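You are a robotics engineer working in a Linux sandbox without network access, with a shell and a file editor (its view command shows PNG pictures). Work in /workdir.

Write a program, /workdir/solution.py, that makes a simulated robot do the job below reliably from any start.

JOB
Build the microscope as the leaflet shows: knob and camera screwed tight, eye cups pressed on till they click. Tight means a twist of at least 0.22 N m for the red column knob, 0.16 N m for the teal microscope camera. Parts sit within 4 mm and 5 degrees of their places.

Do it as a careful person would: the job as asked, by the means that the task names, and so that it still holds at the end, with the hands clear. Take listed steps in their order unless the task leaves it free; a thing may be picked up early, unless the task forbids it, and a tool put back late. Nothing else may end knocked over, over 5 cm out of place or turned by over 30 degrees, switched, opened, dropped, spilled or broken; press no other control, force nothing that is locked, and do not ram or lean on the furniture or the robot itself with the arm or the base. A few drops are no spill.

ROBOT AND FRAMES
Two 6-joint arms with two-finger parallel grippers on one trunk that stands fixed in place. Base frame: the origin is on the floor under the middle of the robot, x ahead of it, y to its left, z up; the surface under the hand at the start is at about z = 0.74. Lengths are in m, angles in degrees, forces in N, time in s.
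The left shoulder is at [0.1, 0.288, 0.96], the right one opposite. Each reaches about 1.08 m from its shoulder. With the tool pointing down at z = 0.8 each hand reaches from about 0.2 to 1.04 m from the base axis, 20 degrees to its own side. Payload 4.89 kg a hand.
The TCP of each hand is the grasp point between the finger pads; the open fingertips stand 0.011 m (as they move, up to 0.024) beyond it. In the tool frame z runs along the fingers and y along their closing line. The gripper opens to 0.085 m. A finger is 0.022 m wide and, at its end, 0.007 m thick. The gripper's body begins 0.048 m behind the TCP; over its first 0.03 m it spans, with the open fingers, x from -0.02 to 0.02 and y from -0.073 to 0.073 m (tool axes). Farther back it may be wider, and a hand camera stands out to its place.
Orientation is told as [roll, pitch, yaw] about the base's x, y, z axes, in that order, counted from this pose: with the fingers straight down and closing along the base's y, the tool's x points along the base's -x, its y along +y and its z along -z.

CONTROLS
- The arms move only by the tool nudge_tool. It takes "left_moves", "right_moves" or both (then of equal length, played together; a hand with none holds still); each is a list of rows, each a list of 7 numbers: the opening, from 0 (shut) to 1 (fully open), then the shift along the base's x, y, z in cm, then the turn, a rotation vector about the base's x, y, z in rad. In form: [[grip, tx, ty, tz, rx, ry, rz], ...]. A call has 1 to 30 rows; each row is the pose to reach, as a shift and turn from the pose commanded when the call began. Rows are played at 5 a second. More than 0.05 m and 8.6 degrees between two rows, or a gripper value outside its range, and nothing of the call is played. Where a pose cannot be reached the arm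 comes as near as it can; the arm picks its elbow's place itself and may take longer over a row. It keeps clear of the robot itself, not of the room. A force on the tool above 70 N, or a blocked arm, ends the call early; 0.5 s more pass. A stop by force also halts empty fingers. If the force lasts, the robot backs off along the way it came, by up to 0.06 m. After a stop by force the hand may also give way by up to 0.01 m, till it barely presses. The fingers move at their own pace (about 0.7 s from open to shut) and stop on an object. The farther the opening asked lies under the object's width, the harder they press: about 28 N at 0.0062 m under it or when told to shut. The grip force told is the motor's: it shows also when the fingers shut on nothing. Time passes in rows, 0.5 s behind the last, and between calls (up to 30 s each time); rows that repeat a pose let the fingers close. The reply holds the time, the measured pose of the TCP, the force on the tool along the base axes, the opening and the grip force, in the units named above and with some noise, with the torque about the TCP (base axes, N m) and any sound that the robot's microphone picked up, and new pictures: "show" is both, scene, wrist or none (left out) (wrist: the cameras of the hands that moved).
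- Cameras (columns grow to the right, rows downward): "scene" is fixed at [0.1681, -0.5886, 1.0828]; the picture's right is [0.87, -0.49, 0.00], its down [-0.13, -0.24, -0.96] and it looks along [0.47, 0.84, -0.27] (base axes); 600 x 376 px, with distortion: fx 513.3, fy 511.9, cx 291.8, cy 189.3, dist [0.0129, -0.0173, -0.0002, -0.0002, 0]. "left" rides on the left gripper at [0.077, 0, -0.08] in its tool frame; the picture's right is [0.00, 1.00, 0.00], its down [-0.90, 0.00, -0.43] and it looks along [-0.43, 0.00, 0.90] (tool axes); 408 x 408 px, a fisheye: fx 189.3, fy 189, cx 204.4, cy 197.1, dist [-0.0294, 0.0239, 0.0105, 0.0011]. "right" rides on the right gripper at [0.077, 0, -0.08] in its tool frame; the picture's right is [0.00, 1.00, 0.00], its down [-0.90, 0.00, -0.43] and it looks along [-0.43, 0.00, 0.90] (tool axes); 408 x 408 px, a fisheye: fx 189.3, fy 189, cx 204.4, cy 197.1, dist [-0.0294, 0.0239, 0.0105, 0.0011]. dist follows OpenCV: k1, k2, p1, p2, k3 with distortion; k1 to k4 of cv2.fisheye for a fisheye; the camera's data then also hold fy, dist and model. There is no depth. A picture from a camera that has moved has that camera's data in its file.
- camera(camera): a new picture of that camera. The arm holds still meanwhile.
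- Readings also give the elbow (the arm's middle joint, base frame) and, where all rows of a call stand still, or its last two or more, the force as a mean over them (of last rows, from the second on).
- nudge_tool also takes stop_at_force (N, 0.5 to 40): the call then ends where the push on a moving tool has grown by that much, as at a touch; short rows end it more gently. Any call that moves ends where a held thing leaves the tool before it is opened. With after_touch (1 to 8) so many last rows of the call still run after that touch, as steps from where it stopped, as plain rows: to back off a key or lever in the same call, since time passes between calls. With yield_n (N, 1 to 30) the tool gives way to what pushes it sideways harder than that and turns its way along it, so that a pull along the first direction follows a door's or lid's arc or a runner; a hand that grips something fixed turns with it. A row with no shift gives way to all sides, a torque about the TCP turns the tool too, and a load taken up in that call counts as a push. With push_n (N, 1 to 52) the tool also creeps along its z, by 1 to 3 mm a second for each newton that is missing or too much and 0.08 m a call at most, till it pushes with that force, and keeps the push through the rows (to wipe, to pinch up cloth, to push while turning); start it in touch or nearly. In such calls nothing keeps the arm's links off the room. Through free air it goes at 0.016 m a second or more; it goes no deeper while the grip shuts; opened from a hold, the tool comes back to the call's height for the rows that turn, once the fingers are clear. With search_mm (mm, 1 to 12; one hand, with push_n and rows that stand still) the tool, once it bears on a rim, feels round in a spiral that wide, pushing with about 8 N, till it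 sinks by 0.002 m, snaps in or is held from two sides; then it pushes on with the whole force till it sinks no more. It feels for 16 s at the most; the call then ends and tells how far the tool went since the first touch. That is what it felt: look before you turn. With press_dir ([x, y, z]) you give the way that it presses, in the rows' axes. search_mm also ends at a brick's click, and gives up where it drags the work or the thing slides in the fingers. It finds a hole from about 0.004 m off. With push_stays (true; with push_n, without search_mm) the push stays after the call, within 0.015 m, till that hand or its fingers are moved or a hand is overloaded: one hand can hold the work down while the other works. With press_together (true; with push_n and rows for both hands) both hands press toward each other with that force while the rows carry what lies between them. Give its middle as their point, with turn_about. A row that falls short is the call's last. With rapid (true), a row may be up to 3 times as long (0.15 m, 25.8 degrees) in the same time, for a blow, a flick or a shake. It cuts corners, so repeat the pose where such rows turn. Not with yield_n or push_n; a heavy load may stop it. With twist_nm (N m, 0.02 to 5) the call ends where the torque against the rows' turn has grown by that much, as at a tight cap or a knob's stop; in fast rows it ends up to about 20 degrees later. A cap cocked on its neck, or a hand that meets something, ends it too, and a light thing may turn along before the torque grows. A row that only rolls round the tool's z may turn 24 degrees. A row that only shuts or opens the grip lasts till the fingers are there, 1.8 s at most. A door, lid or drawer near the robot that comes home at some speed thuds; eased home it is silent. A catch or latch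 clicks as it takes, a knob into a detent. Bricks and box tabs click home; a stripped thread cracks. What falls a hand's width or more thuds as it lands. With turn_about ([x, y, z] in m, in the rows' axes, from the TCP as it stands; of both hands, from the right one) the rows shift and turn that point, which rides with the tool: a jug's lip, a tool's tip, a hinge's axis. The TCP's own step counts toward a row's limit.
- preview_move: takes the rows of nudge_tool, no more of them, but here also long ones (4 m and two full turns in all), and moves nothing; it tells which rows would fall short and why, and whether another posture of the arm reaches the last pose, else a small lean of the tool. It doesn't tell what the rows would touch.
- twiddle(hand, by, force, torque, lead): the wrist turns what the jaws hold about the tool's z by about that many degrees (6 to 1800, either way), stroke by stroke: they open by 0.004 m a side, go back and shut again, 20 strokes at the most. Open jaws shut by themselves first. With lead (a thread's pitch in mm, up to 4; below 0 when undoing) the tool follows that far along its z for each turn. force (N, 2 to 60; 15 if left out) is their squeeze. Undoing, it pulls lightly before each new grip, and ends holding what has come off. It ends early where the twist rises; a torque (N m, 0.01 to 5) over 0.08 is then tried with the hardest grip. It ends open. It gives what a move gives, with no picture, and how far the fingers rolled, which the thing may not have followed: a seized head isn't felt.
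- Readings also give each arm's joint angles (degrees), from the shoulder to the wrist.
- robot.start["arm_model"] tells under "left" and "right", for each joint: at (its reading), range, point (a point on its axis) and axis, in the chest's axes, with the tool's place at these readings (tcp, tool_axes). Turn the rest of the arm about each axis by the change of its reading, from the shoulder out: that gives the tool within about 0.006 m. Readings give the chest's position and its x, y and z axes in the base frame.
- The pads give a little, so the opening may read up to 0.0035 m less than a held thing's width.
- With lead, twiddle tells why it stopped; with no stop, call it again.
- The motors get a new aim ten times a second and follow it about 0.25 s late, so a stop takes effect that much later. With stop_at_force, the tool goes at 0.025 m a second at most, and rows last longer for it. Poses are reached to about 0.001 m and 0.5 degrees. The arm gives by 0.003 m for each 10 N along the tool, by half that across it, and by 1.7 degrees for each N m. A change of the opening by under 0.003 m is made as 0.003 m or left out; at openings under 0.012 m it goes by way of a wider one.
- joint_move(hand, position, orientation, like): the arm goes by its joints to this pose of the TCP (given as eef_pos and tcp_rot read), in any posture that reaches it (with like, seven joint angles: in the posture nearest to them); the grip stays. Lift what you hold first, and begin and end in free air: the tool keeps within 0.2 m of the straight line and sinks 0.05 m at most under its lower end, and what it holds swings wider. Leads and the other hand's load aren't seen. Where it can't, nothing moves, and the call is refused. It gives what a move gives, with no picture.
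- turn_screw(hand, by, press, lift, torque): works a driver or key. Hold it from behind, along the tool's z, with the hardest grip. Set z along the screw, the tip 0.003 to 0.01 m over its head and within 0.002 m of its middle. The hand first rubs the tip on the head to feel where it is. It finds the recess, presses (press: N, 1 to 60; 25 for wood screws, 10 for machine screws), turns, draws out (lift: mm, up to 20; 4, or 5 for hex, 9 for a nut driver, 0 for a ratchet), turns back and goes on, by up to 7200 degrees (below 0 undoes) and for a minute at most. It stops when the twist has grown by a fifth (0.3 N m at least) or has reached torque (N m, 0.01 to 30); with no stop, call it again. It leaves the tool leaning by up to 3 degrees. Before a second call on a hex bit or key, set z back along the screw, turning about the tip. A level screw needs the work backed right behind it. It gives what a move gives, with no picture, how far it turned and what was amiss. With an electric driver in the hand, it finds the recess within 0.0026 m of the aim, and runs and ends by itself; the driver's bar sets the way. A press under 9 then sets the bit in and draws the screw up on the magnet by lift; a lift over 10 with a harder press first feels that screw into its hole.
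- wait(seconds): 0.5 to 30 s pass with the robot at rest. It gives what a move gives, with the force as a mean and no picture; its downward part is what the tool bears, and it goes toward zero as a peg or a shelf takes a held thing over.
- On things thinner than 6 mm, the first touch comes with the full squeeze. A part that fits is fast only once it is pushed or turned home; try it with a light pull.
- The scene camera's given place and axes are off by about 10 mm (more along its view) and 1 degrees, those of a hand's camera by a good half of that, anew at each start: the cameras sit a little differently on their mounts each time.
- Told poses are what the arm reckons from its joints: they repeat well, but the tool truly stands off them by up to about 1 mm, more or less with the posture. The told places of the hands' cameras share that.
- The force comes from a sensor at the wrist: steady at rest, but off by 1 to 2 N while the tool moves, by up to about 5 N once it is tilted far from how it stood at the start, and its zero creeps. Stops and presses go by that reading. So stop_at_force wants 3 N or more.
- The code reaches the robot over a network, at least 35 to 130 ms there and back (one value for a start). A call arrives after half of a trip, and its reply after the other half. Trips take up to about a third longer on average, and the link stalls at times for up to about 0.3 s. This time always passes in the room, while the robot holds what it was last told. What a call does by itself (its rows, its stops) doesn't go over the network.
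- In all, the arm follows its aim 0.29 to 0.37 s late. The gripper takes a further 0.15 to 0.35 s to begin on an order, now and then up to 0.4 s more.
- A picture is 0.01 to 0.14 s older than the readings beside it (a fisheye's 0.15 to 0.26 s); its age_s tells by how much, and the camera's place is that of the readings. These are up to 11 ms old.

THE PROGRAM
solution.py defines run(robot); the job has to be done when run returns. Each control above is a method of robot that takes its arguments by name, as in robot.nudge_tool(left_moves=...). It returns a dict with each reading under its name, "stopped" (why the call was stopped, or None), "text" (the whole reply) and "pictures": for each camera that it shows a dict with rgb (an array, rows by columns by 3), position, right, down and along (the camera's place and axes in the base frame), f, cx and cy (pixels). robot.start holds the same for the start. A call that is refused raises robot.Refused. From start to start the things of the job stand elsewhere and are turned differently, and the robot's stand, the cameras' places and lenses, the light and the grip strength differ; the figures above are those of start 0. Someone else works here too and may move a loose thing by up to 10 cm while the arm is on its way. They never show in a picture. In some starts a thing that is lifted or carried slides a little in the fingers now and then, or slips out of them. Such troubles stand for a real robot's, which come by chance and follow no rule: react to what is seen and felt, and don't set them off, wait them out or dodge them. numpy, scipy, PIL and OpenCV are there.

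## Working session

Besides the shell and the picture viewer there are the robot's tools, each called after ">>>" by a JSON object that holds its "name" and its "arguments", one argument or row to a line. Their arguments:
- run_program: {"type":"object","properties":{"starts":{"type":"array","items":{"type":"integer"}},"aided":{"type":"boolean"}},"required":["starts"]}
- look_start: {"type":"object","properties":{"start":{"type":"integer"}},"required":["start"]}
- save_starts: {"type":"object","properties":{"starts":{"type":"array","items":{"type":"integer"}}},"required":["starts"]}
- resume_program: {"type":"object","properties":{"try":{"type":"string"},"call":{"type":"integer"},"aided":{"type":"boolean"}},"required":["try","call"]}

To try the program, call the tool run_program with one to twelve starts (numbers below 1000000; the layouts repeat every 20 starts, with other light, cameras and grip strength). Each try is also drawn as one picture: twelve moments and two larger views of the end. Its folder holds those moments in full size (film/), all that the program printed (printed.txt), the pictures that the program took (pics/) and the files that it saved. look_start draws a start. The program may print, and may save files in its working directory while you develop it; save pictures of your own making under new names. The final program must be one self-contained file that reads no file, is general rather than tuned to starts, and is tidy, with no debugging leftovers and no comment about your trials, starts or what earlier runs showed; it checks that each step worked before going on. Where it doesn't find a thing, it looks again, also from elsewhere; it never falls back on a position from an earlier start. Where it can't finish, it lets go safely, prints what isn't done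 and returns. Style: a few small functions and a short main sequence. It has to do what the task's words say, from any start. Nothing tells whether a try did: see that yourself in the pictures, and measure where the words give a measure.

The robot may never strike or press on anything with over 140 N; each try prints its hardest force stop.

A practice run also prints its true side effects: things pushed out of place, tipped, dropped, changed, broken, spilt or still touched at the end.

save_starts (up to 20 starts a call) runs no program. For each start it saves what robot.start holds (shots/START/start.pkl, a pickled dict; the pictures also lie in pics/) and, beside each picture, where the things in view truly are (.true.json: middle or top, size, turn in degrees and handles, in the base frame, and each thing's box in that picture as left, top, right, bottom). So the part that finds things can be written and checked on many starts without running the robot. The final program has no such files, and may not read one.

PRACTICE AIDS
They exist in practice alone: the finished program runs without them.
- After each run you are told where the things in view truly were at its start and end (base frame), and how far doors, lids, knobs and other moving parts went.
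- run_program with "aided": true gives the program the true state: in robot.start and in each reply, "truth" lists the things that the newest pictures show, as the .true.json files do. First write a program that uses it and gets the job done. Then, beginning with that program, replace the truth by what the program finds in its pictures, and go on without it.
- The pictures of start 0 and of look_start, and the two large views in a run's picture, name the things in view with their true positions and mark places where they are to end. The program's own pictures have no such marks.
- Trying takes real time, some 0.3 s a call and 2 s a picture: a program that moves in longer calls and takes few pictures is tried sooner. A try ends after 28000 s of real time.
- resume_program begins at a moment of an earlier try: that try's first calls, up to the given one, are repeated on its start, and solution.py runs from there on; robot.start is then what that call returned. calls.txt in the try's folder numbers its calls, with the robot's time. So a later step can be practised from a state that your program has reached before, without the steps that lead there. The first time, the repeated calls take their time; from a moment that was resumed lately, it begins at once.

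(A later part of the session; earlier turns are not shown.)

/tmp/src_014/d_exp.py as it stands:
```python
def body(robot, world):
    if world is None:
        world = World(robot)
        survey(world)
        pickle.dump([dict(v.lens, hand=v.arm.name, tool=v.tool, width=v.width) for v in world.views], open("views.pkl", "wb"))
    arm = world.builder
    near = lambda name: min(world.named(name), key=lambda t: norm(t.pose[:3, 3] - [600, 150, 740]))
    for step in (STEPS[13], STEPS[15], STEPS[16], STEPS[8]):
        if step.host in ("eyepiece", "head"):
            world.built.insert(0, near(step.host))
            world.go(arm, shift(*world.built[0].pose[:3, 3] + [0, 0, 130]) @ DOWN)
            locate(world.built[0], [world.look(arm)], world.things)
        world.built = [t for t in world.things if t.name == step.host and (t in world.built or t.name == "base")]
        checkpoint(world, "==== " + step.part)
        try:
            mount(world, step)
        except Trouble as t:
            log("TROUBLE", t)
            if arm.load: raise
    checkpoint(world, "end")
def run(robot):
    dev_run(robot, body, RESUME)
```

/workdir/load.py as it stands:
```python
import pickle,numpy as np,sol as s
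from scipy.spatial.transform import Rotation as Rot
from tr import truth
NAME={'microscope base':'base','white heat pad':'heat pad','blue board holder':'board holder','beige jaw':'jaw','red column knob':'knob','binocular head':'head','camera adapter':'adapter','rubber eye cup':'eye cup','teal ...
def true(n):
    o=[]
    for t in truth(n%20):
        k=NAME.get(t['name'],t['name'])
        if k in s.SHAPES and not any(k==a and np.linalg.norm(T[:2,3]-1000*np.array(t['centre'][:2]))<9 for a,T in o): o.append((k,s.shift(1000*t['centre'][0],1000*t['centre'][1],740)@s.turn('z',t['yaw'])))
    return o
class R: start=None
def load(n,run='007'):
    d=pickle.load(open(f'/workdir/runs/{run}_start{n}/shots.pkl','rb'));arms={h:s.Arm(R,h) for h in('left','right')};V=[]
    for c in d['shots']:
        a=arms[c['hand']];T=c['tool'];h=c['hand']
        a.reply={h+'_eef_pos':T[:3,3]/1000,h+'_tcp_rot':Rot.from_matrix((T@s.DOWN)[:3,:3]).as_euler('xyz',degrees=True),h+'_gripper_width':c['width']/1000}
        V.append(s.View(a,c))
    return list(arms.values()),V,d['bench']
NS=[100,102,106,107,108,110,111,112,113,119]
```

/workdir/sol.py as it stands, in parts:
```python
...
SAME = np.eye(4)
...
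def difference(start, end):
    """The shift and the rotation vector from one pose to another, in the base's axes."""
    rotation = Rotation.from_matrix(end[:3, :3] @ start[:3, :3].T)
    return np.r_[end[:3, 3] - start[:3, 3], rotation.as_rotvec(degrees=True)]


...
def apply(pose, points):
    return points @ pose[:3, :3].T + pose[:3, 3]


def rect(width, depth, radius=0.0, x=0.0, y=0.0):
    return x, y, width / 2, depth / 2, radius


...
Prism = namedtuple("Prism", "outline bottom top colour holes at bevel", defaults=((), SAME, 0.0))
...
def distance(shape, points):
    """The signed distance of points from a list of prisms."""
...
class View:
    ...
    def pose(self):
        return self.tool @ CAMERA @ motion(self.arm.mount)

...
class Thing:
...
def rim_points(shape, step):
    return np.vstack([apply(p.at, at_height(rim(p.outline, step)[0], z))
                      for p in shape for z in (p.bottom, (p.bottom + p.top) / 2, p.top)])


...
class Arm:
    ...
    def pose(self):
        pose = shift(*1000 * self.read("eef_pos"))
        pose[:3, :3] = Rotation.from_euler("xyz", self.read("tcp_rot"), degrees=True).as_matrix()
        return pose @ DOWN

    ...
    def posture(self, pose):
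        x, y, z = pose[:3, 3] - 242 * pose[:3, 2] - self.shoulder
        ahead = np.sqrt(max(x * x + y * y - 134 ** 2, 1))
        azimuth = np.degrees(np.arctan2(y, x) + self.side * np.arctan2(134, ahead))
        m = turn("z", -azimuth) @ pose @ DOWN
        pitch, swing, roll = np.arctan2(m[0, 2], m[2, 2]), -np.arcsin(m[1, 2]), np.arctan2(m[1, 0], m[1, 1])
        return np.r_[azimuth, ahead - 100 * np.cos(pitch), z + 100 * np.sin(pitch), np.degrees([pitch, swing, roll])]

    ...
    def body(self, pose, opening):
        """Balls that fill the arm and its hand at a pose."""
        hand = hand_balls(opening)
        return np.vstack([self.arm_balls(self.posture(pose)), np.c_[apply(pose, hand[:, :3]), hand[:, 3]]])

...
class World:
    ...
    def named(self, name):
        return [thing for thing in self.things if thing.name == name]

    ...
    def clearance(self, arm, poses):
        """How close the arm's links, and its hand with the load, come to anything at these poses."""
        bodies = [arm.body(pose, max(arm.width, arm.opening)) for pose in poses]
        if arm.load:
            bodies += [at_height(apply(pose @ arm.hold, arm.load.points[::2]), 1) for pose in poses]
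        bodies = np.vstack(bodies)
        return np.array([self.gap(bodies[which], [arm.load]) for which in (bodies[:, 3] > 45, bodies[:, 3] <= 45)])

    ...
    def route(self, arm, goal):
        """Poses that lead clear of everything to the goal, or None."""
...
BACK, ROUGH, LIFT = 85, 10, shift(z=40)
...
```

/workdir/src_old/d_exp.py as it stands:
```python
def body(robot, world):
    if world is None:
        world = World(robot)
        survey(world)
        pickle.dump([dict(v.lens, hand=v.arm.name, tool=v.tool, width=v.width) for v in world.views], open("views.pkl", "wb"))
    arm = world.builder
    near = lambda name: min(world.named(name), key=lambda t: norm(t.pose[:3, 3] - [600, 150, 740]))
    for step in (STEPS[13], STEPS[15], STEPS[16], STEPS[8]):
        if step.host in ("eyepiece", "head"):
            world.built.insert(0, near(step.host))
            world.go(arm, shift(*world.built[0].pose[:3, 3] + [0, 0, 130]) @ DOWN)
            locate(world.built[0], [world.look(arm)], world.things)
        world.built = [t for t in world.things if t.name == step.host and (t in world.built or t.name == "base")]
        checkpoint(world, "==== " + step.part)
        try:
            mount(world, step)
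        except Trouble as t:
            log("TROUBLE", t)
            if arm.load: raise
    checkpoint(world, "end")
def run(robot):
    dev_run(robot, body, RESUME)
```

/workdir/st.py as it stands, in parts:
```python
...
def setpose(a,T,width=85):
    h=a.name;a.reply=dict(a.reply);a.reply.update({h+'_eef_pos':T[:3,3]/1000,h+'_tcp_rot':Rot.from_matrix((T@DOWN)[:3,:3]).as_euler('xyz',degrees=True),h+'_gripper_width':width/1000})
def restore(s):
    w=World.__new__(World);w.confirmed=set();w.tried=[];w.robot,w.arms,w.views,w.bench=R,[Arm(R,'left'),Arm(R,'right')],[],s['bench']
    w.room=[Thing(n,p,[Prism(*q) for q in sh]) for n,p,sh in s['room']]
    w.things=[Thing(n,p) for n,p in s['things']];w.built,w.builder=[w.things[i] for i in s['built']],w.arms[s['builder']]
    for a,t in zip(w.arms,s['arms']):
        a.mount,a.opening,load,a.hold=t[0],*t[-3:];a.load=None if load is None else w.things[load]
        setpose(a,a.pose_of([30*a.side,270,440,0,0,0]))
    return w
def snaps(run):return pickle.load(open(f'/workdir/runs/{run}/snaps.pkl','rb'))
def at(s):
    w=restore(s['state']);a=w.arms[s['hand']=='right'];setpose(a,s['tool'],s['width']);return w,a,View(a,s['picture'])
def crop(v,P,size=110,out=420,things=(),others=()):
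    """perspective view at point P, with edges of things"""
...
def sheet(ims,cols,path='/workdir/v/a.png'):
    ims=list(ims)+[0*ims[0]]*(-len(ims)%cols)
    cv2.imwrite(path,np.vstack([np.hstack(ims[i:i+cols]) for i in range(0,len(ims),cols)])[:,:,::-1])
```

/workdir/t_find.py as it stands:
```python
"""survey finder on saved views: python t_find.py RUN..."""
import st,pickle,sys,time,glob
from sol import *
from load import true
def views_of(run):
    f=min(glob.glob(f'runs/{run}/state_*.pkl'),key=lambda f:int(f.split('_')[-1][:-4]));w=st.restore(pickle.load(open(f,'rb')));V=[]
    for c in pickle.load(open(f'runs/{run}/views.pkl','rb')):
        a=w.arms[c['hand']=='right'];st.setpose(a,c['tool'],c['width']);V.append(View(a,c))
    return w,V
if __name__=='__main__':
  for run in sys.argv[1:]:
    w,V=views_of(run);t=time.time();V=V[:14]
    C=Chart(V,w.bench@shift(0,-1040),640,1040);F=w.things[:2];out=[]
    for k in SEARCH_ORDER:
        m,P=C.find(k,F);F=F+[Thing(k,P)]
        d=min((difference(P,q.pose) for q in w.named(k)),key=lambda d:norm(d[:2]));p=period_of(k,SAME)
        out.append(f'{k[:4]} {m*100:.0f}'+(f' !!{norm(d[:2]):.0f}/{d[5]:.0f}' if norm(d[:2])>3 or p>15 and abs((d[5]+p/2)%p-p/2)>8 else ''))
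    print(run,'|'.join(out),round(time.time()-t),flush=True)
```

```bash
cd /workdir && python - <<'E'
from st import *
SN={s['n']:s for s in snaps('016_start116')}
w,a,v=at(SN[38]);w2,a2,v2=at(SN[44])
pad=w.named('heat pad')[0];a.load=pad;a.hold=a2.hold;a.opening=0
T=pad.pose@inv(a.hold);setpose(a,LIFT@T,50)
print(a.posture(a.pose),w.clearance(a,[a.pose,a2.pose]))
P=w.route(a,a2.pose);ep=min(w.named('eyepiece'),key=lambda t:abs(t.pose[0,3]-858))
for p in [a.pose]+P:
    L=apply(p@a.hold,rim_points(pad.shape,1));B=a.body(p,50)
    print(p[:3,3],a.posture(p),distance(ep.shape,apply(inv(ep.pose),L)).min().round(1),(distance(ep.shape,apply(inv(ep.pose),B[:,:3]))-B[:,3]).min().round(1))
w3=restore(SN[101]['state'])
s=[s for s in snaps('016_start116') if s['n']==281][0];print([t.pose[:3,2] for t in restore(s['state']).named('eyepiece')])
E
sed -n '38,45p' runs/016_start116/calls.txt; ls runs/016_start116/film | head -20
```

```text
[ -7.88 791.2   80.82  -1.06  -9.95  94.4 ] [30.   16.45]
[923.01 123.03 804.35] [ -7.88 791.2   80.82  -1.06  -9.95  94.4 ] 22.8 31.6
[912.79 124.44 843.62] [ -7.88 780.88 120.1   -1.06  -9.95  94.4 ] 34.0 46.3
[902.57 125.86 882.9 ] [ -7.88 770.56 159.37  -1.06  -9.95  94.4 ] 70.2 79.3
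[892.35 127.27 922.17] [ -7.88 760.24 198.65  -1.06  -9.95  94.4 ] 109.2 116.8
[882.13 128.69 961.45] [ -7.88 749.93 237.92  -1.06  -9.95  94.4 ] 148.5 155.6
[ 871.91  130.1  1000.72] [ -7.88 739.61 277.2   -1.06  -9.95  94.4 ] 187.8 194.9
[ 861.69  131.52 1040.  ] [ -7.88 729.29 316.47  -1.06  -9.95  94.4 ] 227.4 234.3
[ 845.31  163.9  1039.96] [ -5.77 704.41 317.18  -0.65  -9.95  92.11] 227.0 239.6
[ 827.65  194.69 1039.94] [ -3.66 679.52 317.89  -0.23  -9.95  89.82] 227.9 248.3
[ 808.83  223.83 1039.93] [ -1.55 654.63 318.6    0.18  -9.94  87.53] 233.5 260.6
[ 788.93  251.27 1039.93] [  0.56 629.74 319.31   0.59  -9.94  85.24] 243.7 276.0
[ 768.06  276.99 1039.94] [  2.66 604.85 320.02   1.01  -9.94  82.95] 257.6 293.5
[ 746.32  300.94 1039.96] [  4.77 579.96 320.74   1.42  -9.94  80.66] 274.2 312.6
[ 723.8  323.1 1040. ] [  6.88 555.07 321.45   1.83  -9.94  78.38] 292.9 332.9
[ 723.8   323.1  1002.52] [  6.88 555.07 283.96   1.83  -9.94  78.38] 264.9 307.7
[723.8  323.1  965.03] [  6.88 555.07 246.48   1.83  -9.94  78.38] 239.5 285.3
[723.8  323.1  927.55] [  6.88 555.07 209.     1.83  -9.94  78.38] 217.6 266.3
[723.8  323.1  890.07] [  6.88 555.07 171.51   1.83  -9.94  78.38] 200.3 251.3
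[723.8  323.1  852.58] [  6.88 555.07 134.03   1.83  -9.94  78.38] 189.0 241.3
[723.8 323.1 815.1] [  6.88 555.07  96.55   1.83  -9.94  78.38] 183.2 231.0
[array([-0.5 ,  0.03,  0.87]), array([-0.08,  1.  ,  0.01])]
38 118.8 s camera
39 120.5 s nudge_tool
40 124.0 s nudge_tool
41 126.4 s nudge_tool
42 127.9 s nudge_tool
43 132.9 s nudge_tool
44 133.0 s camera
45 134.4 s nudge_tool
00_0s.png
01_26s.png
02_81s.png
03_134s.png
04_171s.png
05_222s.png
06_279s.png
07_349s.png
08_438s.png
09_575s.png
10_727s.png
11_876s.png
```

```bash
cd /workdir && python - <<'E'
from t_find import *
from st import *
w,V=views_of('016_start116')
print(len(V));ims=[]
P=np.array([556,-23,747.])
for v in sorted(V,key=lambda v:norm(v.pose[:3,3]-P))[:8]:
    im=crop(v,P,260,300,[Thing('b',w.bench,[Prism(rect(700,1500,0,350,-750),-.1,0,'')])]);ims.append(im);print(v.pose[:3,3])
sheet(ims,4)
import glob
for r in sorted(glob.glob('runs/016*')):
    w,V=views_of(r[5:]);print(r,difference(SAME,w.bench)[[0,1,5]],np.sort([apply(inv(w.bench),t.pose[:3,3])[0] for t in w.things[2:]])[[0,1,-2,-1]])
E
```

```text
18
[ 603.19  -29.37 1076.55]
[ 593.85  157.55 1035.91]
[ 684.97  -58.12 1086.66]
[ 707.04   20.83 1086.65]
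[ 753.04   62.82 1054.56]
[ 481.4   -64.53 1119.89]
[ 842.52  -36.63 1042.15]
[ 740.02  213.23 1061.78]
runs/016_start102 [500. 688.   0.] [ 42.32  57.27 398.81 446.85]
runs/016_start104 [344. 792.   0.] [ 39.12  64.46 451.81 465.43]
runs/016_start105 [348. 740.   0.] [ 52.13  53.02 397.64 488.34]
runs/016_start109 [348. 692.   0.] [ 41.05  48.28 376.41 390.34]
runs/016_start114 [348. 740.   0.] [ 40.1   58.56 377.87 408.06]
runs/016_start115 [496. 740.   0.] [ 15.29  55.62 392.2  415.  ]
runs/016_start116 [548. 740.   0.] [ 32.26  66.43 387.29 529.08]
runs/016_start117 [500. 692.   0.] [ 46.46  51.88 396.99 440.5 ]
```

View /workdir/v/a.png

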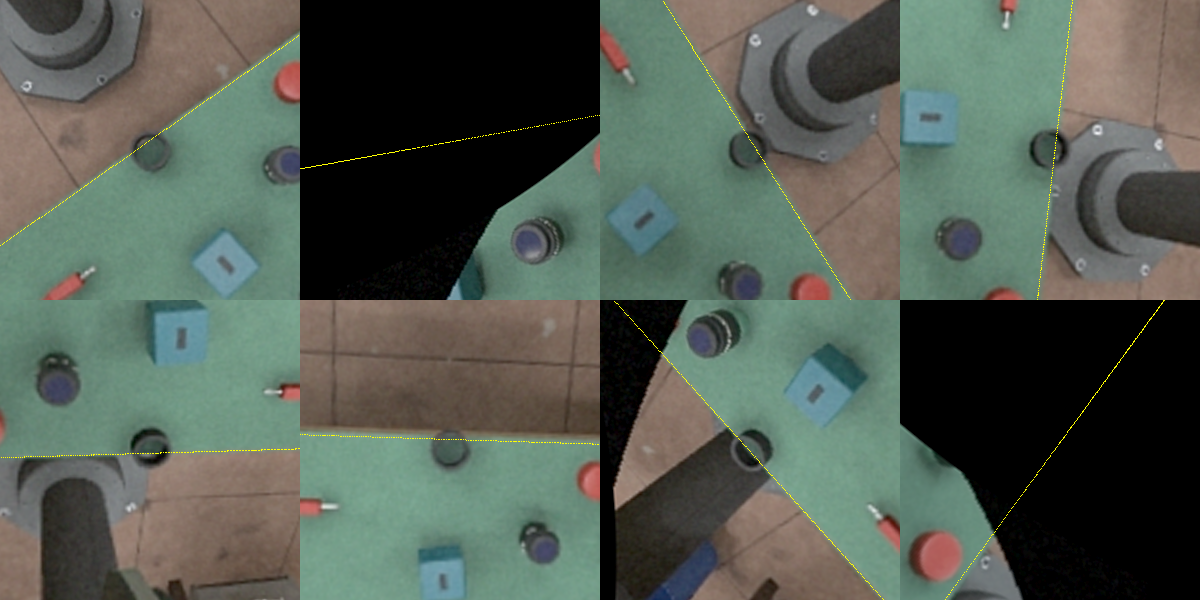

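```bash
cd /workdir && awk '$1>=160 && $1<=176' runs/016_start105/log.txt | cut -c1-200; echo; awk '$1>=298 && $1<=345' runs/016_start105/log.txt | cut -c1-200; echo; awk '$1>=312 && $1<=328' runs/016_start115/log.txt | cut -c1-200; echo;  awk '$1>=66 && $1<=86' runs/016_start115/log.txt | cut -c1-200
```

```text
 162  387.4 on seat 1 0.82 [0.10 0.30 -0.17 0.95 -0.04 0.17]
 162  387.4 released 0.82 [0.14 0.26 -0.12 0.55 -0.01 0.14]
 162  387.4 CHECKPOINT ==== short spacer
 162  387.4 plan 0.96 left short spacer [0.00 0.00 28.12 0.00 0.00 0.00] 36  0.00 0.00
 164  392.6 rival 119.66 57.41 [-5.10 1.14 0.00 0.00 0.00 90.04]
 164  392.6 before grasp 0.40 [-0.13 -0.78 0.00 0.00 0.00 -0.28]
 164  392.6 TROUBLE something is not where it was
 164  392.6 CHECKPOINT ==== short spacer
 173  412.6 again short spacer [0.65 0.25 0.16] [505.67 -21.16 740.00] 0.00 [-5.42 0.87 0.00 0.00 0.00 90.34]
 173  412.6 plan 1.09 left short spacer [0.00 0.00 28.12 0.00 0.00 0.00] 36  0.00 0.00
 175  420.3 rival 117.49 117.46 [-0.01 -0.01 0.00 0.00 0.00 89.90]
 175  420.3 before grasp 0.80 [0.19 0.07 0.00 0.00 0.00 -0.29]

 299  702.1 on seat 1 0.66 [-0.23 -0.39 2.96 0.82 -0.28 -0.00]
 299  702.1 released 0.71 [0.84 -0.67 0.02 0.14 0.19 -0.00]
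 299  702.1 CHECKPOINT ==== eyepiece
 299  702.1 plan 0.26 left eyepiece [0.00 0.00 46.71 0.00 0.00 0.00] 30  0.00 30.24
 301  706.3 rival 79.36 82.12 [0.01 -0.05 0.00 0.00 0.00 15.00]
 301  706.3 before grasp 0.55 [0.36 0.18 0.00 0.00 0.00 0.00]
 304  713.3 gripped None 29.50 [21.50] [1.00 -0.10 0.30 -0.02 0.15 0.01] [-0.50 -0.10 0.41 -0.15 -0.17 0.20]
 307  719.2 hold 0.56 92.24 [-0.34 0.56] loose 0.51 89.24 [-0.36 0.60 -0.67 0.18 0.57 0.00] 29.50 
 307  719.2 stack 0.60 [0.22 0.71 -0.00 0.00 0.00 0.19]
 307  719.2 host 0.57 [0.22 1.11 -0.00 0.00 0.00 0.16]
 310  728.8 lower -3 at [0.32 0.08 1.36 0.01 0.05 -0.04] [-0.80 -0.20 0.40 -0.02 -0.01 0.05] stopped in row 27 (left hand):
 313  732.2 on seat 1 0.63 [-0.23 0.02 3.38 0.19 -0.59 -0.00]
 322  751.7 on seat 5 0.46 [-0.21 -0.10 3.29 0.00 -0.41 0.00]
 322  751.7 TROUBLE the eyepiece does not sit right
 322  751.7 CHECKPOINT ==== eyepiece
 331  774.1 on seat 4 0.42 [-0.13 0.04 4.42 0.27 -0.35 -0.00]
 331  774.1 plan 0.00 left eyepiece [0.00 0.00 46.71 0.00 0.00 0.00] 30  30.51 30.24
 333  780.4 before grasp 0.57 [-0.76 0.73 0.00 -0.00 0.00 2.39]
 336  787.3 gripped None 29.50 [22.00] [-0.20 -0.60 1.60 -0.04 0.00 0.05] [0.52 0.01 -0.55 0.16 0.09 -0.08]
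 337  788.7 lower -3 at [-0.37 0.74 4.66 1.44 -0.67 2.02] [-0.40 0.00 1.00 -0.07 -0.02 0.04] stopped in row 4 (left hand): 
 338  805.9 search [1.48 -0.00 4.63 1.77 -0.89 0.23] [-6.80 4.70 7.00 -0.07 0.06 0.05] the left tool went since the first touch: [0.0015, -0.0005, 0.0008]
 339  807.5 lower -3 at [1.24 -0.12 4.63 1.85 -0.68 1.49] [-2.50 2.50 0.50 -0.09 0.09 0.00] stopped in row 5 (left hand): 
 340  824.8 search [1.18 -2.33 5.06 2.04 -1.10 2.83] [-5.80 7.30 6.60 0.04 -0.17 0.00] the left tool went since the first touch: [0.0001, -0.0024, 0.0006]
 341  826.4 lower -3 at [0.45 -1.73 4.71 1.85 -0.96 1.97] [-2.70 2.50 1.00 0.10 0.00 0.11] stopped in row 5 (left hand): 
 342  843.5 search [-0.56 -1.47 3.89 1.31 -1.01 3.91] [-6.60 0.40 6.40 -0.01 -0.06 0.00] the left tool went since the first touch: [-0.0001, 0.0011, -0.0013]
 345  847.3 on seat 1 0.62 [0.04 -0.57 -0.75 0.77 0.57 -0.00]
 345  847.3 released 0.58 [0.65 -0.35 0.02 -0.02 0.15 -0.00]
 345  847.3 CHECKPOINT ==== eye cup
 345  847.3 plan 0.04 left eye cup [0.00 0.00 27.36 0.00 0.00 0.00] 33.80  0.00 30.32

 313  797.9 on seat 1 0.69 [0.27 -0.11 0.43 0.05 0.84 0.00]
 313  797.9 released 0.68 [0.98 -0.18 0.04 0.03 0.21 -0.00]
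 313  797.9 CHECKPOINT ==== eyepiece
 313  797.9 plan 0.67 left eyepiece [0.00 0.00 46.71 0.00 0.00 0.00] 30  0.00 30.54
 315  802.6 rival 68.95 44.16 [2.81 -1.26 0.00 0.00 0.00 45.01]
 315  802.6 before grasp 0.29 [-0.22 0.83 0.00 0.00 0.00 -0.00]
 315  802.6 TROUBLE something is not where it was
 315  802.6 CHECKPOINT ==== eyepiece
 324  823.0 again eyepiece [0.37 0.09 0.26] [891.05 291.59 740.00] 0.00 [3.08 -1.33 0.00 0.00 0.00 45.00]
 324  823.0 plan 0.11 left eyepiece [0.00 0.00 46.71 0.00 0.00 0.00] 30  0.00 30.54
 326  828.2 rival 76.20 73.70 [0.03 -0.05 0.00 0.00 0.00 45.00]
 326  828.2 before grasp 0.49 [0.30 0.05 0.00 0.00 0.00 0.00]

  66  177.8 rival 92.62 97.50 [1.79 1.00 0.00 -0.00 -0.00 -179.79]
  66  177.8 before grasp 0.76 [-0.23 0.16 0.00 0.00 0.00 0.01]
  69  184.3 gripped None 15.90 [32.90] [-0.10 -0.30 0.70 0.01 -0.04 0.01] [0.21 0.77 -0.55 0.11 -0.40 0.03]
  72  189.6 hold 0.73 104.17 [0.37 -0.47] loose 0.72 99.38 [0.33 -0.43 1.36 0.17 -1.28 -0.15] 15.90 
  72  189.6 stack 0.67 [0.10 0.31 0.00 0.00 0.00 -0.00]
  72  189.6 host 0.77 [0.02 0.35 0.00 0.00 0.00 0.32]
  75  196.8 lower -3 at [-0.27 -0.34 1.88 0.17 -0.02 0.14] [0.40 -0.60 1.10 0.05 0.07 0.00] stopped in row 17 (left hand):
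  76  202.3 search [-0.27 -1.44 1.68 0.77 -0.22 -0.06] [2.20 0.50 0.70 -0.08 0.03 -0.04] the left tool went since the first touch: [-0.0017, 0.0001, 0.0] | stopped in row 3 (left hand): it sank and be
  77  204.1 lower -3 at [-0.27 -1.44 1.68 0.77 -0.22 -0.06] [1.20 0.30 0.20 -0.06 0.05 0.00] stopped in row 6 (left hand): 
  78  221.4 search [-0.64 -1.63 1.68 0.78 0.48 -0.26] [10.70 2.30 4.00 0.06 -0.23 -0.13] the left tool went since the first touch: [-0.0003, -0.0001, 0.0]
  79  223.3 lower -3 at [-0.28 -1.49 1.68 0.67 0.38 -0.16] [1.50 -0.50 0.80 -0.04 0.04 0.01] stopped in row 6 (left hand): 
  80  234.8 search [-1.16 -1.58 1.99 1.18 0.38 -0.45] [1.30 -0.40 0.30 -0.06 0.02 -0.03] the left tool went since the first touch: [-0.0003, 0.001, 0.0003] | stopped in row 3 (left hand): it sank and 
  83  238.2 on seat 1 0.77 [-0.70 -0.35 5.12 0.56 -0.89 0.07]
```

```bash
cd /workdir && for r in 104 105 109 114 115; do echo == $r; sed -n '/==== camera/,$p' runs/016_start$r/log.txt | grep "stroke\|tighten\|socket\|on seat" | tail -6| cut -c1-190; done; for r in 104 105 109 114 115 116 117; do sed -n '/==== knob/,/==== zoom/p' runs/016_start$r/log.txt | grep "tighten" | cut -c1-190; done
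```

```text
== 104
 400  908.5 stroke [0.08 -1.21 -6.97] -159.80 [-5.50 1.10 36.60 -0.15 0.13 0.03] 39.90 
 406  923.6 stroke [0.64 -1.32 -8.27] -159.83 [-5.00 -1.30 36.30 -0.24 0.16 0.03] 40.50 
 412  937.2 stroke [0.98 -1.51 -7.07] -17.40 [0.40 0.50 2.30 0.00 0.06 -0.02] 39.90 stopped in row 13 (left hand): the torque grew by the amount
 418  947.8 tighten 0.04 -5.27 153.04 [-1.10 -1.10 4.70 0.03 0.14 -0.04] 38.80 stopped in row 5 (left hand): the torque grew by the amount 
 424  954.6 socket 0.50 [-16.63 0.66 243.71 -1.43 -1.44 -14.86]
 428  963.0 on seat 1 0.79 [-0.74 0.09 -0.25 0.12 -0.10 -0.11]
== 105
 434 1044.6 stroke [0.98 -1.65 -13.99] -159.83 [-4.30 -1.20 35.80 -0.19 -0.11 0.10] 45.20 
 440 1061.9 stroke [0.37 -0.92 -14.38] -159.76 [-4.70 -1.80 36.70 -0.08 0.02 0.07] 44.70 
 446 1074.3 stroke [0.27 -0.47 -5.78] 47.58 [-2.40 -1.10 1.70 -0.04 0.14 0.00] 39.30 stopped in row 7 (left hand): the torque grew by the amount 
 452 1084.9 tighten 0.00 -3.47 130.08 [-2.40 -1.80 1.30 -0.04 0.18 0.00] 38.00 stopped in row 4 (left hand): the torque grew by the amount 
 458 1091.3 socket 0.50 [-16.19 1.38 244.20 -0.68 -1.15 -46.58]
 462 1098.9 on seat 1 0.86 [-0.08 -0.09 1.28 1.22 0.32 -0.55]
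== 109
 398  946.2 stroke [0.09 -1.10 -6.40] -159.90 [-7.40 -0.80 37.80 -0.07 0.36 0.07] 38.70 
 404  963.0 stroke [-0.49 -0.99 -6.59] -159.95 [-6.30 -1.70 37.60 -0.10 0.37 0.07] 38.40 
 410  979.3 stroke [0.66 -0.87 -7.01] -125.46 [-1.80 -0.30 3.00 0.09 0.12 -0.01] 38.70 stopped in row 22 (left hand): the torque grew by the amount
 416  991.3 tighten 0.01 -4.91 136.23 [-3.60 0.60 3.40 0.07 0.01 0.04] 37.60 stopped in row 5 (left hand): the torque grew by the amount 
 422  999.5 socket 0.50 [-17.66 -0.12 244.60 1.53 -1.49 -138.25]
 426 1005.2 on seat 1 0.86 [0.22 0.29 -0.04 -0.44 -0.22 0.23]
== 114
 466 1130.6 stroke [0.88 0.35 -7.04] -160.05 [-5.10 -0.20 35.90 -0.08 0.31 0.06] 40.10 
 472 1144.2 stroke [0.81 -0.08 -3.75] -2.24 [-2.30 -2.40 4.20 0.12 0.16 -0.01] 37.90 stopped in row 12 (left hand): the torque grew by the amount
 478 1154.2 tighten 0.01 -3.84 79.20 [-2.30 -0.90 1.90 0.11 0.20 0.00] 38.40 stopped in row 5 (left hand): the torque grew by the amount 
 484 1161.9 socket 0.50 [-14.37 1.20 244.39 0.85 -0.48 -99.91]
 488 1168.6 on seat 1 0.86 [-0.79 0.31 3.45 0.17 -0.16 -0.48]
 497 1188.4 on seat 5 0.79 [-0.12 0.65 2.06 0.70 -0.32 -0.85]
== 115
 455 1107.1 stroke [0.05 -1.04 -6.33] -159.87 [-5.10 -0.60 37.50 -0.36 0.46 0.05] 39.30 
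 461 1118.5 stroke [0.54 0.37 -1.63] 89.01 [-1.10 1.50 -0.40 -0.05 0.20 -0.01] 38.10 stopped in row 4 (left hand): the torque grew by the amount 
 467 1127.1 tighten 0.01 -3.34 81.37 [-1.70 1.00 2.80 -0.05 0.15 -0.01] 38.40 stopped in row 5 (left hand): the torque grew by the amount 
 473 1134.7 socket 0.61 [-15.25 1.74 244.11 0.60 -1.98 -96.09]
 477 1141.2 on seat 1 0.83 [-0.37 0.15 3.25 -0.02 -0.16 0.33]
 486 1160.6 on seat 5 0.73 [0.01 0.22 1.88 1.02 0.03 -0.74]
 229  544.1 tighten 0.18 0.42 131.01 [0.70 0.40 1.40 -0.08 0.07 -0.19] 33.70 stopped in row 12 (left hand): the torque grew by the amount
 253  602.7 tighten 0.26 0.53 92.42 [1.50 -0.70 -0.60 0.17 -0.18 -0.28] 33.30 stopped in row 10 (left hand): the torque grew by the amount
 254  615.9 tighten 0.15 0.52 137.39 [0.10 0.40 0.10 -0.04 -0.07 -0.10] 33.30 stopped in row 3 (left hand): the torque grew by the amount 
 288  724.9 tighten 0.20 0.42 84.17 [3.10 -0.10 0.60 0.09 0.20 -0.17] 33.60 stopped in row 11 (left hand): the torque grew by the amount
 252  637.6 tighten 0.10 1.42 113.30 [-0.20 0.20 1.00 0.05 -0.16 -0.12] 33.60 stopped in row 11 (left hand): the torque grew by the amount
 228  563.2 tighten 0.16 0.33 124.47 [2.00 0.20 -0.80 -0.10 0.22 -0.15] 33.10 stopped in row 10 (left hand): the torque grew by the amount
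 238  580.2 tighten 0.34 0.82 134.91 [-0.50 -0.10 0.20 0.03 -0.12 -0.31] 33.60 stopped in row 3 (left hand): the torque grew by the amount 
```

```bash
cd /workdir && cat src/d_exp.py | head -32; ls runs | tr '\n' ' '; for r in runs/009* runs/01[0-3]*; do echo $r; grep -i "gripped\|squeeze\|cup" $r/log.txt | tail -12 | cut -c1-150; done 2>/dev/null | head -90
```

```text
def body(robot, world):
    arm = world.builder
    step = STEPS[13]
    host = [t for t in world.built if t.name == "eyepiece"][0]
    keep = GRIPS["eye cup"]
    out = lambda tilts: [Grip(0, 0, 4, [0], 33.8, 0, tilts)]
    for tag, grips, opening in (("out", out([0]), 32.5), ("out", out([0]), 30.5), ("out30", out([30, -30]), 31.5),
                                ("wall", keep[:1], 6.5), ("wall", keep[:1], 5), ("wall30", keep[1:], 6)):
        GRIPS["eye cup"] = [g._replace(cost=0) for g in grips]; SQUEEZE["eye cup"] = opening
        checkpoint(world, f"==== {tag} {opening}")
        try:
            tidy(world)
            plan = cheapest(*(make_plan(world, part, host.pose @ step.seat, step.depth + HOVER, False) for part in world.named(step.part)))
            log("plan", plan.cost, plan.ferry)
            if not plan.arm or plan.ferry: continue
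            take(world, plan)
            snap(world, world.look(arm), "lifted")
            seat = aim(world, arm, host, inv(host.pose) @ plan.target, step.depth)
            lower(arm, seat, -1, 1, 6)
            snap(world, world.look(arm), "lowered")
            lower(arm, seat, step.depth + HOVER, 4, 15)
            tidy(world)
        except Trouble as t:
            log("TROUBLE", t)
    GRIPS["eye cup"] = keep; SQUEEZE["eye cup"] = 0
    for step in STEPS[13:]:
        build(world, step)
    checkpoint(world, "end")
def run(robot):
    dev_run(robot, body, RESUME)
002_start12 004_start118 005_start118 006_start118 007_start100 007_start102 007_start106 007_start107 007_start108 007_start110 007_start111 007_start112 007_start113 007_start119 008_start107 008_start112 008_start113 009_start100 009_start101 009_start103 009_start111 010_start100 010_start101 010_start111 011_start111 012_start101 012_start111 013_start111 014_start101 014_start102 014_start104 014_start112 015_start104 016_start102 016_start104 016_start105 016_start109 016_start114 016_start115 016_start116 016_start117 runs/009_start100
  25    0.0 found eye cup 0.49 [599.60 -167.36 740.00 0.00 0.00 0.01]
  25    0.0 found eye cup 0.41 [506.36 204.79 740.00 0.00 0.00 -0.00]
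runs/009_start101
  26    0.0 found eye cup 0.48 [589.32 -122.02 740.00 0.00 0.00 0.00]
  26    0.0 found eye cup 0.47 [460.58 187.28 740.00 0.00 0.00 0.00]
runs/009_start103
  26    0.0 found eye cup 0.46 [462.28 -67.41 740.00 0.00 0.00 0.00]
  26    0.0 found eye cup 0.46 [578.65 -4.50 740.00 0.00 0.00 -0.01]
runs/009_start111
  26    0.0 found eye cup 0.51 [376.85 230.87 740.00 0.00 0.00 0.00]
  26    0.0 found eye cup 0.48 [502.02 -87.45 740.00 0.00 0.00 -0.00]
runs/010_start100
  25    0.0 found eye cup 0.47 [599.45 -167.53 740.00 0.00 0.00 0.00]
  25    0.0 found eye cup 0.43 [506.55 204.87 740.00 0.00 0.00 0.00]
  40  119.2 gripped 49.90 [42.40] [0.60 0.70 0.50 -0.11 0.10 0.00] [-0.35 0.95 -0.52 -0.00 -0.00 0.01]
  58  150.7 gripped 49.90 [43.20] [1.30 0.00 0.60 0.04 0.16 -0.01] [0.09 -0.43 0.49 0.14 0.03 0.05]
  75  195.5 gripped 15.90 [42.60] [1.50 -0.40 1.10 0.03 0.19 0.01] [-0.15 -0.05 -0.15 -0.21 0.07 -0.27]
runs/010_start101
  26    0.0 found eye cup 0.50 [460.46 187.39 740.00 0.00 0.00 0.00]
  26    0.0 found eye cup 0.48 [589.21 -121.99 740.00 0.00 0.00 0.00]
  40  118.5 gripped 49.90 [41.80] [0.20 0.50 3.60 -0.01 -0.11 0.05] [-0.13 -0.06 -1.55 0.06 -0.19 -0.27]
  57  167.0 gripped 49.90 [42.10] [-0.50 -0.30 3.50 0.02 -0.01 0.01] [-0.32 0.15 -1.05 0.00 0.00 -0.10]
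  74  201.2 gripped 16.10 [42.90] [-0.10 -0.20 0.50 0.07 0.03 0.02] [-0.25 -0.43 0.51 -0.10 0.01 -0.31]
runs/010_start111
  26    0.0 found eye cup 0.54 [376.68 230.87 740.00 0.00 0.00 0.00]
  26    0.0 found eye cup 0.49 [502.07 -87.38 740.00 0.00 0.00 0.00]
  40  114.9 gripped 49.90 [43.50] [-0.10 -0.10 0.00 0.01 -0.04 -0.01] [0.03 0.50 -0.24 0.02 -0.40 0.13]
  58  146.8 gripped 49.90 [43.20] [0.90 0.20 -0.20 0.07 0.09 -0.04] [-0.05 0.35 -0.04 -0.22 0.18 0.08]
  75  171.7 gripped 16.10 [43.40] [0.10 0.00 0.10 -0.02 0.00 0.02] [-0.09 -0.18 -0.28 0.00 0.00 0.33]
  92  199.4 gripped 16.10 [43.60] [-0.10 -0.60 0.50 0.09 -0.02 0.00] [-0.47 0.11 -0.38 -0.21 -0.08 -0.26]
 109  226.3 gripped 36.00 [44.50] [-0.10 0.50 -0.80 -0.07 -0.08 0.02] [0.18 0.14 0.06 -0.00 -0.00 0.12]
 127  264.2 gripped 28.10 [43.60] [-1.40 -0.40 0.70 0.05 -0.15 0.02] [0.32 0.15 -0.43 -0.01 -0.20 0.29]
 145  300.2 gripped 43.90 [43.70] [0.30 0.00 0.20 -0.05 -0.07 0.00] [-0.05 -0.07 -0.05 0.27 0.36 -0.01]
 162  330.9 gripped 36.00 [43.40] [0.30 -0.30 -0.40 0.03 0.04 0.01] [0.15 -0.12 -0.00 0.11 -0.19 -0.30]
 179  361.1 gripped 33.60 [44.00] [0.30 0.10 -0.10 -0.04 0.08 0.02] [0.31 0.19 0.35 0.11 0.40 -0.09]
 195  453.5 gripped 55.90 [42.90] [-1.60 1.90 -0.30 0.10 0.14 0.03] [0.32 -0.16 0.19 -0.40 0.20 0.21]
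runs/011_start111
 339  632.4 gripped 56.40 [43.40] [-0.20 -0.80 2.20 0.14 0.08 0.01] [0.16 0.10 -0.88 -0.10 -0.10 0.08]
 358  670.9 gripped 55.90 [43.50] [-0.30 -2.00 -0.20 0.20 0.00 0.01] [-0.02 1.00 -0.38 -0.31 -0.27 -0.26]
 373  699.0 gripped 29.50 [44.10] [0.70 -1.50 0.00 0.21 0.12 0.02] [0.19 -0.17 0.01 -0.23 -0.34 0.17]
 388  730.4 gripped 30.00 [43.50] [0.70 -0.90 -0.30 0.10 0.06 -0.01] [-0.43 -0.69 -0.54 0.03 0.09 -0.04]
 398  750.1 CHECKPOINT ==== eye cup
 403  760.7 gripped 29.30 [4.00] [0.20 -1.50 -0.70 0.22 0.03 0.03] [0.21 -0.09 -0.56 -0.10 0.03 -0.20]
 420  787.2 CHECKPOINT ==== eye cup
 425  800.0 gripped 29.50 [4.30] [0.40 -0.90 -0.30 0.13 0.07 0.02] [0.18 0.71 0.04 0.09 -0.05 0.20]
 447  841.8 gripped 29.50 [43.40] [0.10 -0.90 0.40 0.14 0.05 0.01] [0.48 0.11 -0.82 0.08 -0.06 -0.15]
 462  871.4 gripped 37.90 [44.10] [-0.30 -0.40 1.60 0.15 0.07 0.02] [-0.53 0.37 0.12 -0.07 0.21 0.35]
runs/012_start101
  26   52.7 found eye cup 0.49 [460.43 186.88 740.00 0.00 0.00 0.00]
  26   52.7 found eye cup 0.49 [589.47 -122.80 740.00 0.00 0.00 0.00]
  37  118.4 CHECKPOINT ==== eye cup
  42  128.6 gripped 6.00 [41.50] [0.40 0.10 0.70 0.00 0.09 -0.01] [-0.14 0.54 -0.01 -0.17 0.15 -0.19]
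runs/012_start111
  26   51.3 found eye cup 0.54 [376.42 230.12 740.00 0.00 0.00 0.00]
  26   51.3 found eye cup 0.52 [502.18 -88.44 740.00 0.00 0.00 0.00]
  37  116.6 CHECKPOINT ==== eye cup
  42  125.4 gripped 5.50 [42.50] [-0.10 0.20 0.10 -0.09 0.01 0.00] [-0.40 -0.52 0.09 -0.34 -0.12 -0.29]
  68  169.1 gripped 29.50 [43.90] [0.50 -0.20 -0.50 -0.01 0.07 0.01] [-0.40 -0.04 -0.12 0.28 0.06 0.05]
  83  196.6 gripped 37.90 [44.00] [0.00 -0.10 0.00 0.03 0.03 0.02] [0.31 0.17 -0.68 0.07 -0.07 0.06]
 127  310.7 gripped 33.60 [43.80] [0.50 -0.10 -0.50 0.01 0.04 0.02] [-0.33 0.26 -0.22 0.06 0.31 0.21]
runs/013_start111
```

```bash
cd /workdir && grep -v "found\|plan" runs/013_start111/log.txt | head -60 | cut -c1-170; grep -h -A3 "==== eye cup" runs/01[56]*/log.txt >/dev/null; for r in runs/01[56]*; do sed -n '/==== eye cup/,/==== adapter/p' $r/log.txt | grep "gripped\|hold\|lower\|press" | cut -c1-140; done
```

```text
 116  276.6 {'ar head': (770.0, -38.0), 'adapter': (794.0, -63.0)}
 119  282.7 stroke 0.83 -160.19 [1.20 -0.70 3.60 -0.23 -0.08 0.04]  {'ar head': (770.0, -38.0), 'adapter': (794.0, -113.0)}
 122  290.2 regrip 110.13 37.90 [0.40 0.00 -0.80 -0.02 0.05 0.02]
 125  295.5 stroke 1.33 -160.36 [1.10 -0.80 3.30 0.05 -0.01 0.04]  {'ar head': (770.0, -38.0), 'adapter': (794.0, 13.0)}
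 128  302.4 regrip 109.69 37.90 [0.90 0.30 0.50 0.00 0.08 0.00]
 131  307.7 stroke 1.13 -159.95 [1.70 -0.60 2.80 -0.03 -0.02 0.03]  {'ar head': (770.0, -39.0), 'adapter': (794.0, 105.0)}
 134  314.9 regrip 110.27 37.90 [-0.40 -0.80 -0.40 0.10 -0.07 0.00]
 137  320.1 stroke 1.52 -160.02 [-0.40 -1.40 2.10 0.04 0.17 0.02]  {'ar head': (770.0, -39.0), 'adapter': (794.0, -165.0)}
 140  327.1 regrip 110.06 37.90 [-0.10 -1.30 0.00 0.06 0.04 0.01]
 143  329.4 pushed 10 1.83 94.82 [-2.80 1.00 11.60 0.08 0.24 0.08] 37.90  {'ar head': (770.0, -39.0), 'adapter': (793.0, -179.0)}
 146  331.9 pushed 10 1.83 79.95 [-2.10 0.20 9.60 0.09 0.21 0.06] 37.90  {'ar head': (770.0, -39.0), 'adapter': (793.0, 167.0)}
 149  334.4 pushed 20 1.73 65.18 [-1.90 -0.80 20.20 0.14 0.32 0.13] 37.90  {'ar head': (770.0, -39.0), 'adapter': (793.0, 155.0)}
 152  337.0 pushed 20 1.73 50.31 [-1.30 -0.80 20.70 0.17 0.40 0.14] 37.90  {'ar head': (770.0, -39.0), 'adapter': (793.0, 141.0)}
 155  339.5 pushed 20 1.73 35.16 [-1.70 -0.70 20.00 0.13 0.34 0.13] 37.90  {'ar head': (770.0, -39.0), 'adapter': (793.0, 127.0)}
 158  342.1 pushed 27 1.52 20.29 [-3.00 2.20 27.50 0.10 0.01 0.18] 37.90  {'ar head': (770.0, -39.0), 'adapter': (793.0, 115.0)}
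 161  344.6 pushed 27 1.52 5.52 [-3.60 1.50 27.50 -0.15 0.24 0.19] 37.90  {'ar head': (770.0, -39.0), 'adapter': (793.0, 101.0)}
 164  347.1 pushed 27 1.42 -9.94 [-3.10 0.90 26.10 -0.09 0.24 0.20] 37.90  {'ar head': (770.0, -39.0), 'adapter': (793.0, 86.0)}
 167  349.7 pushed 27 1.43 -24.68 [-3.20 0.70 26.20 -0.02 0.25 0.17] 37.90  {'ar head': (770.0, -39.0), 'adapter': (793.0, 71.0)}
 411  917.6 gripped None 6.50 [27.70] [1.00 0.00 1.50 -0.01 0.14 0.00] [-0.53 0.64 -0.45 0.26 -0.15 0.42]
 414  924.1 hold 0.35 [-0.81 0.00 0.00 0.00 0.00 -0.00] 6.50
 414  924.1 hold 0.41 [-0.28 -0.11 -4.21 0.19 5.07 -0.01] 6.50
 417  930.6 lower -1 at [0.06 0.68 0.48 0.19 -0.02 -0.37] [-2.30 0.20 4.30 -0.07 -0.05 -0.05] 
 422  939.8 press 20 [1.22 -0.03 -1.35] [-0.80 1.10 3.20 -0.02 0.01 -0.06]
 429  953.0 gripped None 6.50 [27.10] [0.60 0.40 0.20 -0.06 0.07 -0.01] [-0.64 0.32 -0.15 -0.24 -0.14 -0.09]
 432  959.4 hold 0.67 [-1.86 0.68 0.00 -0.00 0.00 0.00] 8.00
 432  959.4 hold 0.73 [-3.65 0.30 2.18 -0.06 1.38 -0.03] 8.00
 435  965.6 lower -1 at [0.36 -0.13 0.88 -0.22 0.10 0.44] [-2.50 2.60 3.30 -0.09 -0.12 -0.03] 
 440  974.8 press 20 [1.18 0.60 -1.39] [-1.10 0.60 4.40 -0.08 -0.08 -0.04]
 303  703.2 gripped None 31.30 [1.80] [-0.20 -0.20 1.50 0.05 0.01 0.00] [0.41 0.11 -0.34 -0.14 -0.04 0.01]
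 306  709.8 hold 0.68 97.96 [-0.26 0.10] loose 0.70 101.93 [-0.05 -0.06 0.05 -0.15 -1.33 -0.00] 34.00 
 309  715.7 lower -1 at [0.57 -0.12 0.12 0.24 -0.44 0.25] [-1.80 0.20 3.10 -0.12 0.04 -0.09] 
 314  725.1 press 20 [0.59 -0.39 -3.68] [-0.70 0.20 0.80 -0.02 0.00 -0.04]
 321  739.5 gripped None 31.30 [1.90] [0.20 0.70 1.50 -0.08 0.08 -0.02] [-0.04 -0.19 -0.69 0.16 -0.15 -0.25]
 324  745.7 hold 0.55 76.67 [-0.33 0.31] loose 0.63 85.01 [-1.46 0.23 2.73 -0.24 -2.42 0.02] 33.70 
 327  751.8 lower -1 at [0.47 0.46 -0.02 -0.16 -0.27 -0.46] [-2.10 -0.20 3.40 -0.03 0.02 -0.04] 
 332  761.4 press 20 [1.19 -0.43 -1.55] [-1.10 0.90 4.00 -0.03 0.07 -0.05]
 350  860.3 gripped None 32.50 [1.50] [-1.20 0.00 1.10 -0.07 -0.06 -0.01] [0.23 0.09 -0.94 -0.12 0.19 0.00]
 353  867.2 hold 0.76 111.07 [-0.33 0.17] loose 0.75 112.35 [-0.56 0.16 0.79 0.04 -1.04 0.00] 33.50 
 356  873.3 lower -1 at [0.35 0.01 0.36 0.06 -0.39 0.30] [-3.10 -0.70 2.70 0.00 -0.05 0.09] 
 361  882.4 press 20 [1.10 0.20 -1.09] [-1.10 -0.70 2.80 0.01 -0.03 0.07]
 368  896.0 gripped None 32.50 [1.70] [-0.70 0.20 0.00 0.00 -0.02 0.01] [-0.82 -0.28 -0.29 0.13 0.04 0.07]
 371  902.3 hold 0.70 111.18 [-0.10 0.96] loose 0.71 111.09 [-0.31 0.91 0.22 -0.15 0.11 0.06] 32.80 
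 374  908.4 lower -1 at [0.78 0.06 0.61 0.11 -0.02 0.13] [-0.70 -0.40 2.10 0.15 0.13 0.07] 
 379  917.7 press 20 [0.78 0.04 -0.67] [-2.00 -0.20 3.00 0.05 0.02 0.02]
 329  792.8 gripped None 32.30 [1.80] [-0.20 0.30 0.60 -0.04 -0.03 0.05] [-0.26 -0.22 -0.39 -0.35 0.20 0.27]
 332  799.0 hold 0.47 60.84 [-0.11 0.12] loose 0.48 63.13 [-0.44 0.21 0.36 -0.04 0.12 0.00] 32.30 
 335  805.5 lower -1 at [-0.28 -0.50 -0.85 -0.04 -0.23 0.04] [0.60 -0.20 0.40 0.04 0.04 0.06] 
 340  815.6 press 20 [0.36 -0.86 -3.39] [-2.30 -1.70 2.00 0.06 0.02 0.03]
 347  831.0 gripped None 32.00 [1.20] [0.80 0.50 0.50 -0.08 0.08 0.08] [-0.04 0.10 -0.29 -0.21 -0.05 0.17]
 350  837.0 hold 0.57 74.22 [-0.31 -0.33] loose 0.62 81.21 [-0.84 -0.03 1.12 0.04 -0.82 0.01] 32.00 
 353  843.3 lower -1 at [-0.24 -0.10 -0.59 0.09 -0.08 -0.16] [1.00 -1.00 -0.50 0.09 0.05 0.06] 
 358  853.4 press 20 [0.49 0.08 -3.36] [-2.50 0.20 3.60 0.01 0.10 0.02]
 372  919.3 gripped None 31.90 [1.60] [0.60 -0.40 1.70 0.08 0.09 0.01] [-0.16 -0.15 -0.64 0.12 -0.34 -0.09]
 375  926.2 hold 0.81 109.34 [0.27 0.53] loose 0.78 111.18 [-0.49 0.54 1.24 0.24 -0.64 0.00] 33.60 
 378  932.6 lower -1 at [0.29 -0.23 0.77 0.19 -0.26 -0.01] [-1.10 -0.10 3.10 0.04 0.14 0.05] 
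 383  942.5 press 20 [0.71 -0.47 -3.16] [0.70 0.20 -0.40 -0.01 0.01 0.01]
 390  956.4 gripped None 31.90 [0.00] [0.50 0.30 0.10 -0.02 0.07 0.02] [0.72 -0.12 -0.19 0.05 0.19 -0.09]
 393  963.8 hold 0.59 77.71 [0.18 0.04] loose 0.63 79.67 [-0.30 0.22 1.29 -0.25 -1.53 0.03] 32.90 
 396  970.3 lower -1 at [0.50 0.01 1.06 0.01 0.02 -0.21] [-1.60 0.90 3.50 0.05 0.11 0.05] 
 401  980.5 press 20 [1.07 0.50 -1.44] [-0.50 1.00 1.50 -0.05 0.05 -0.03]
 343  865.9 gripped None 32.10 [1.00] [0.70 0.80 -0.10 -0.11 0.11 0.00] [-0.15 -0.10 -0.54 0.34 0.12 0.11]
 346  871.0 hold 0.71 90.04 [-0.46 0.32] loose 0.77 101.89 [-1.85 -0.02 2.17 0.13 -1.19 0.00] 32.10 
 349  877.2 lower -1 at [0.46 0.71 0.26 0.35 -0.11 -0.17] [-2.00 0.40 4.50 -0.12 0.20 -0.14] 
 354  887.2 press 20 [0.90 0.12 -1.89] [-2.90 1.00 3.60 -0.08 0.24 -0.10]
 370  920.3 gripped None 32.10 [1.30] [0.60 0.70 0.80 -0.14 0.15 0.01] [0.05 0.11 -0.34 -0.34 -0.38 -0.10]
 373  926.6 hold 0.83 113.72 [-0.51 -0.09] loose 0.83 114.96 [-0.51 -0.07 0.35 0.16 -1.11 0.00] 33.30 
 376  933.0 lower -1 at [0.10 -0.75 -0.28 -0.24 -0.27 0.09] [-0.10 0.50 3.50 -0.09 0.19 -0.10] 
 381  942.4 press 20 [0.81 0.86 -1.28] [-0.20 1.70 3.20 -0.14 0.12 -0.14]
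 312  853.2 gripped None 32.00 [1.60] [0.40 -0.50 0.80 -0.03 0.12 0.00] [-0.75 -0.50 -0.54 0.44 0.09 0.20]
 315  859.3 hold 0.66 93.13 [-0.72 0.79] loose 0.68 97.89 [-1.61 0.85 1.88 -0.17 -1.28 0.01] 33.50 
 318  865.1 lower -1 at [0.09 -0.31 0.38 0.05 -0.03 -0.02] [-0.20 -0.20 2.00 0.01 -0.02 0.03] 
 323  874.7 press 20 [0.59 0.18 -1.91] [-2.90 -0.50 2.10 -0.01 -0.03 0.00]
 347  854.8 gripped None 32.00 [1.10] [-1.50 0.20 0.20 -0.04 -0.20 0.02] [0.31 -0.25 0.56 0.14 0.04 -0.10]
 407 1009.6 gripped None 30.40 [0.10] [-0.40 0.40 -0.60 -0.08 -0.04 0.01] [0.28 0.03 0.01 -0.16 0.32 -0.04]
 410 1016.1 hold 0.57 77.11 [-0.39 0.32] loose 0.81 117.14 [-2.66 -0.27 3.58 -0.12 -1.26 0.04] 32.00 SLID
 413 1022.5 lower -1 at [-0.01 -0.02 -0.66 -0.18 0.06 0.26] [-1.50 0.40 0.60 -0.12 0.00 -0.08] 
 418 1032.4 press 20 [1.03 -0.89 -3.63] [-4.70 1.00 2.70 -0.15 0.00 -0.10]
```

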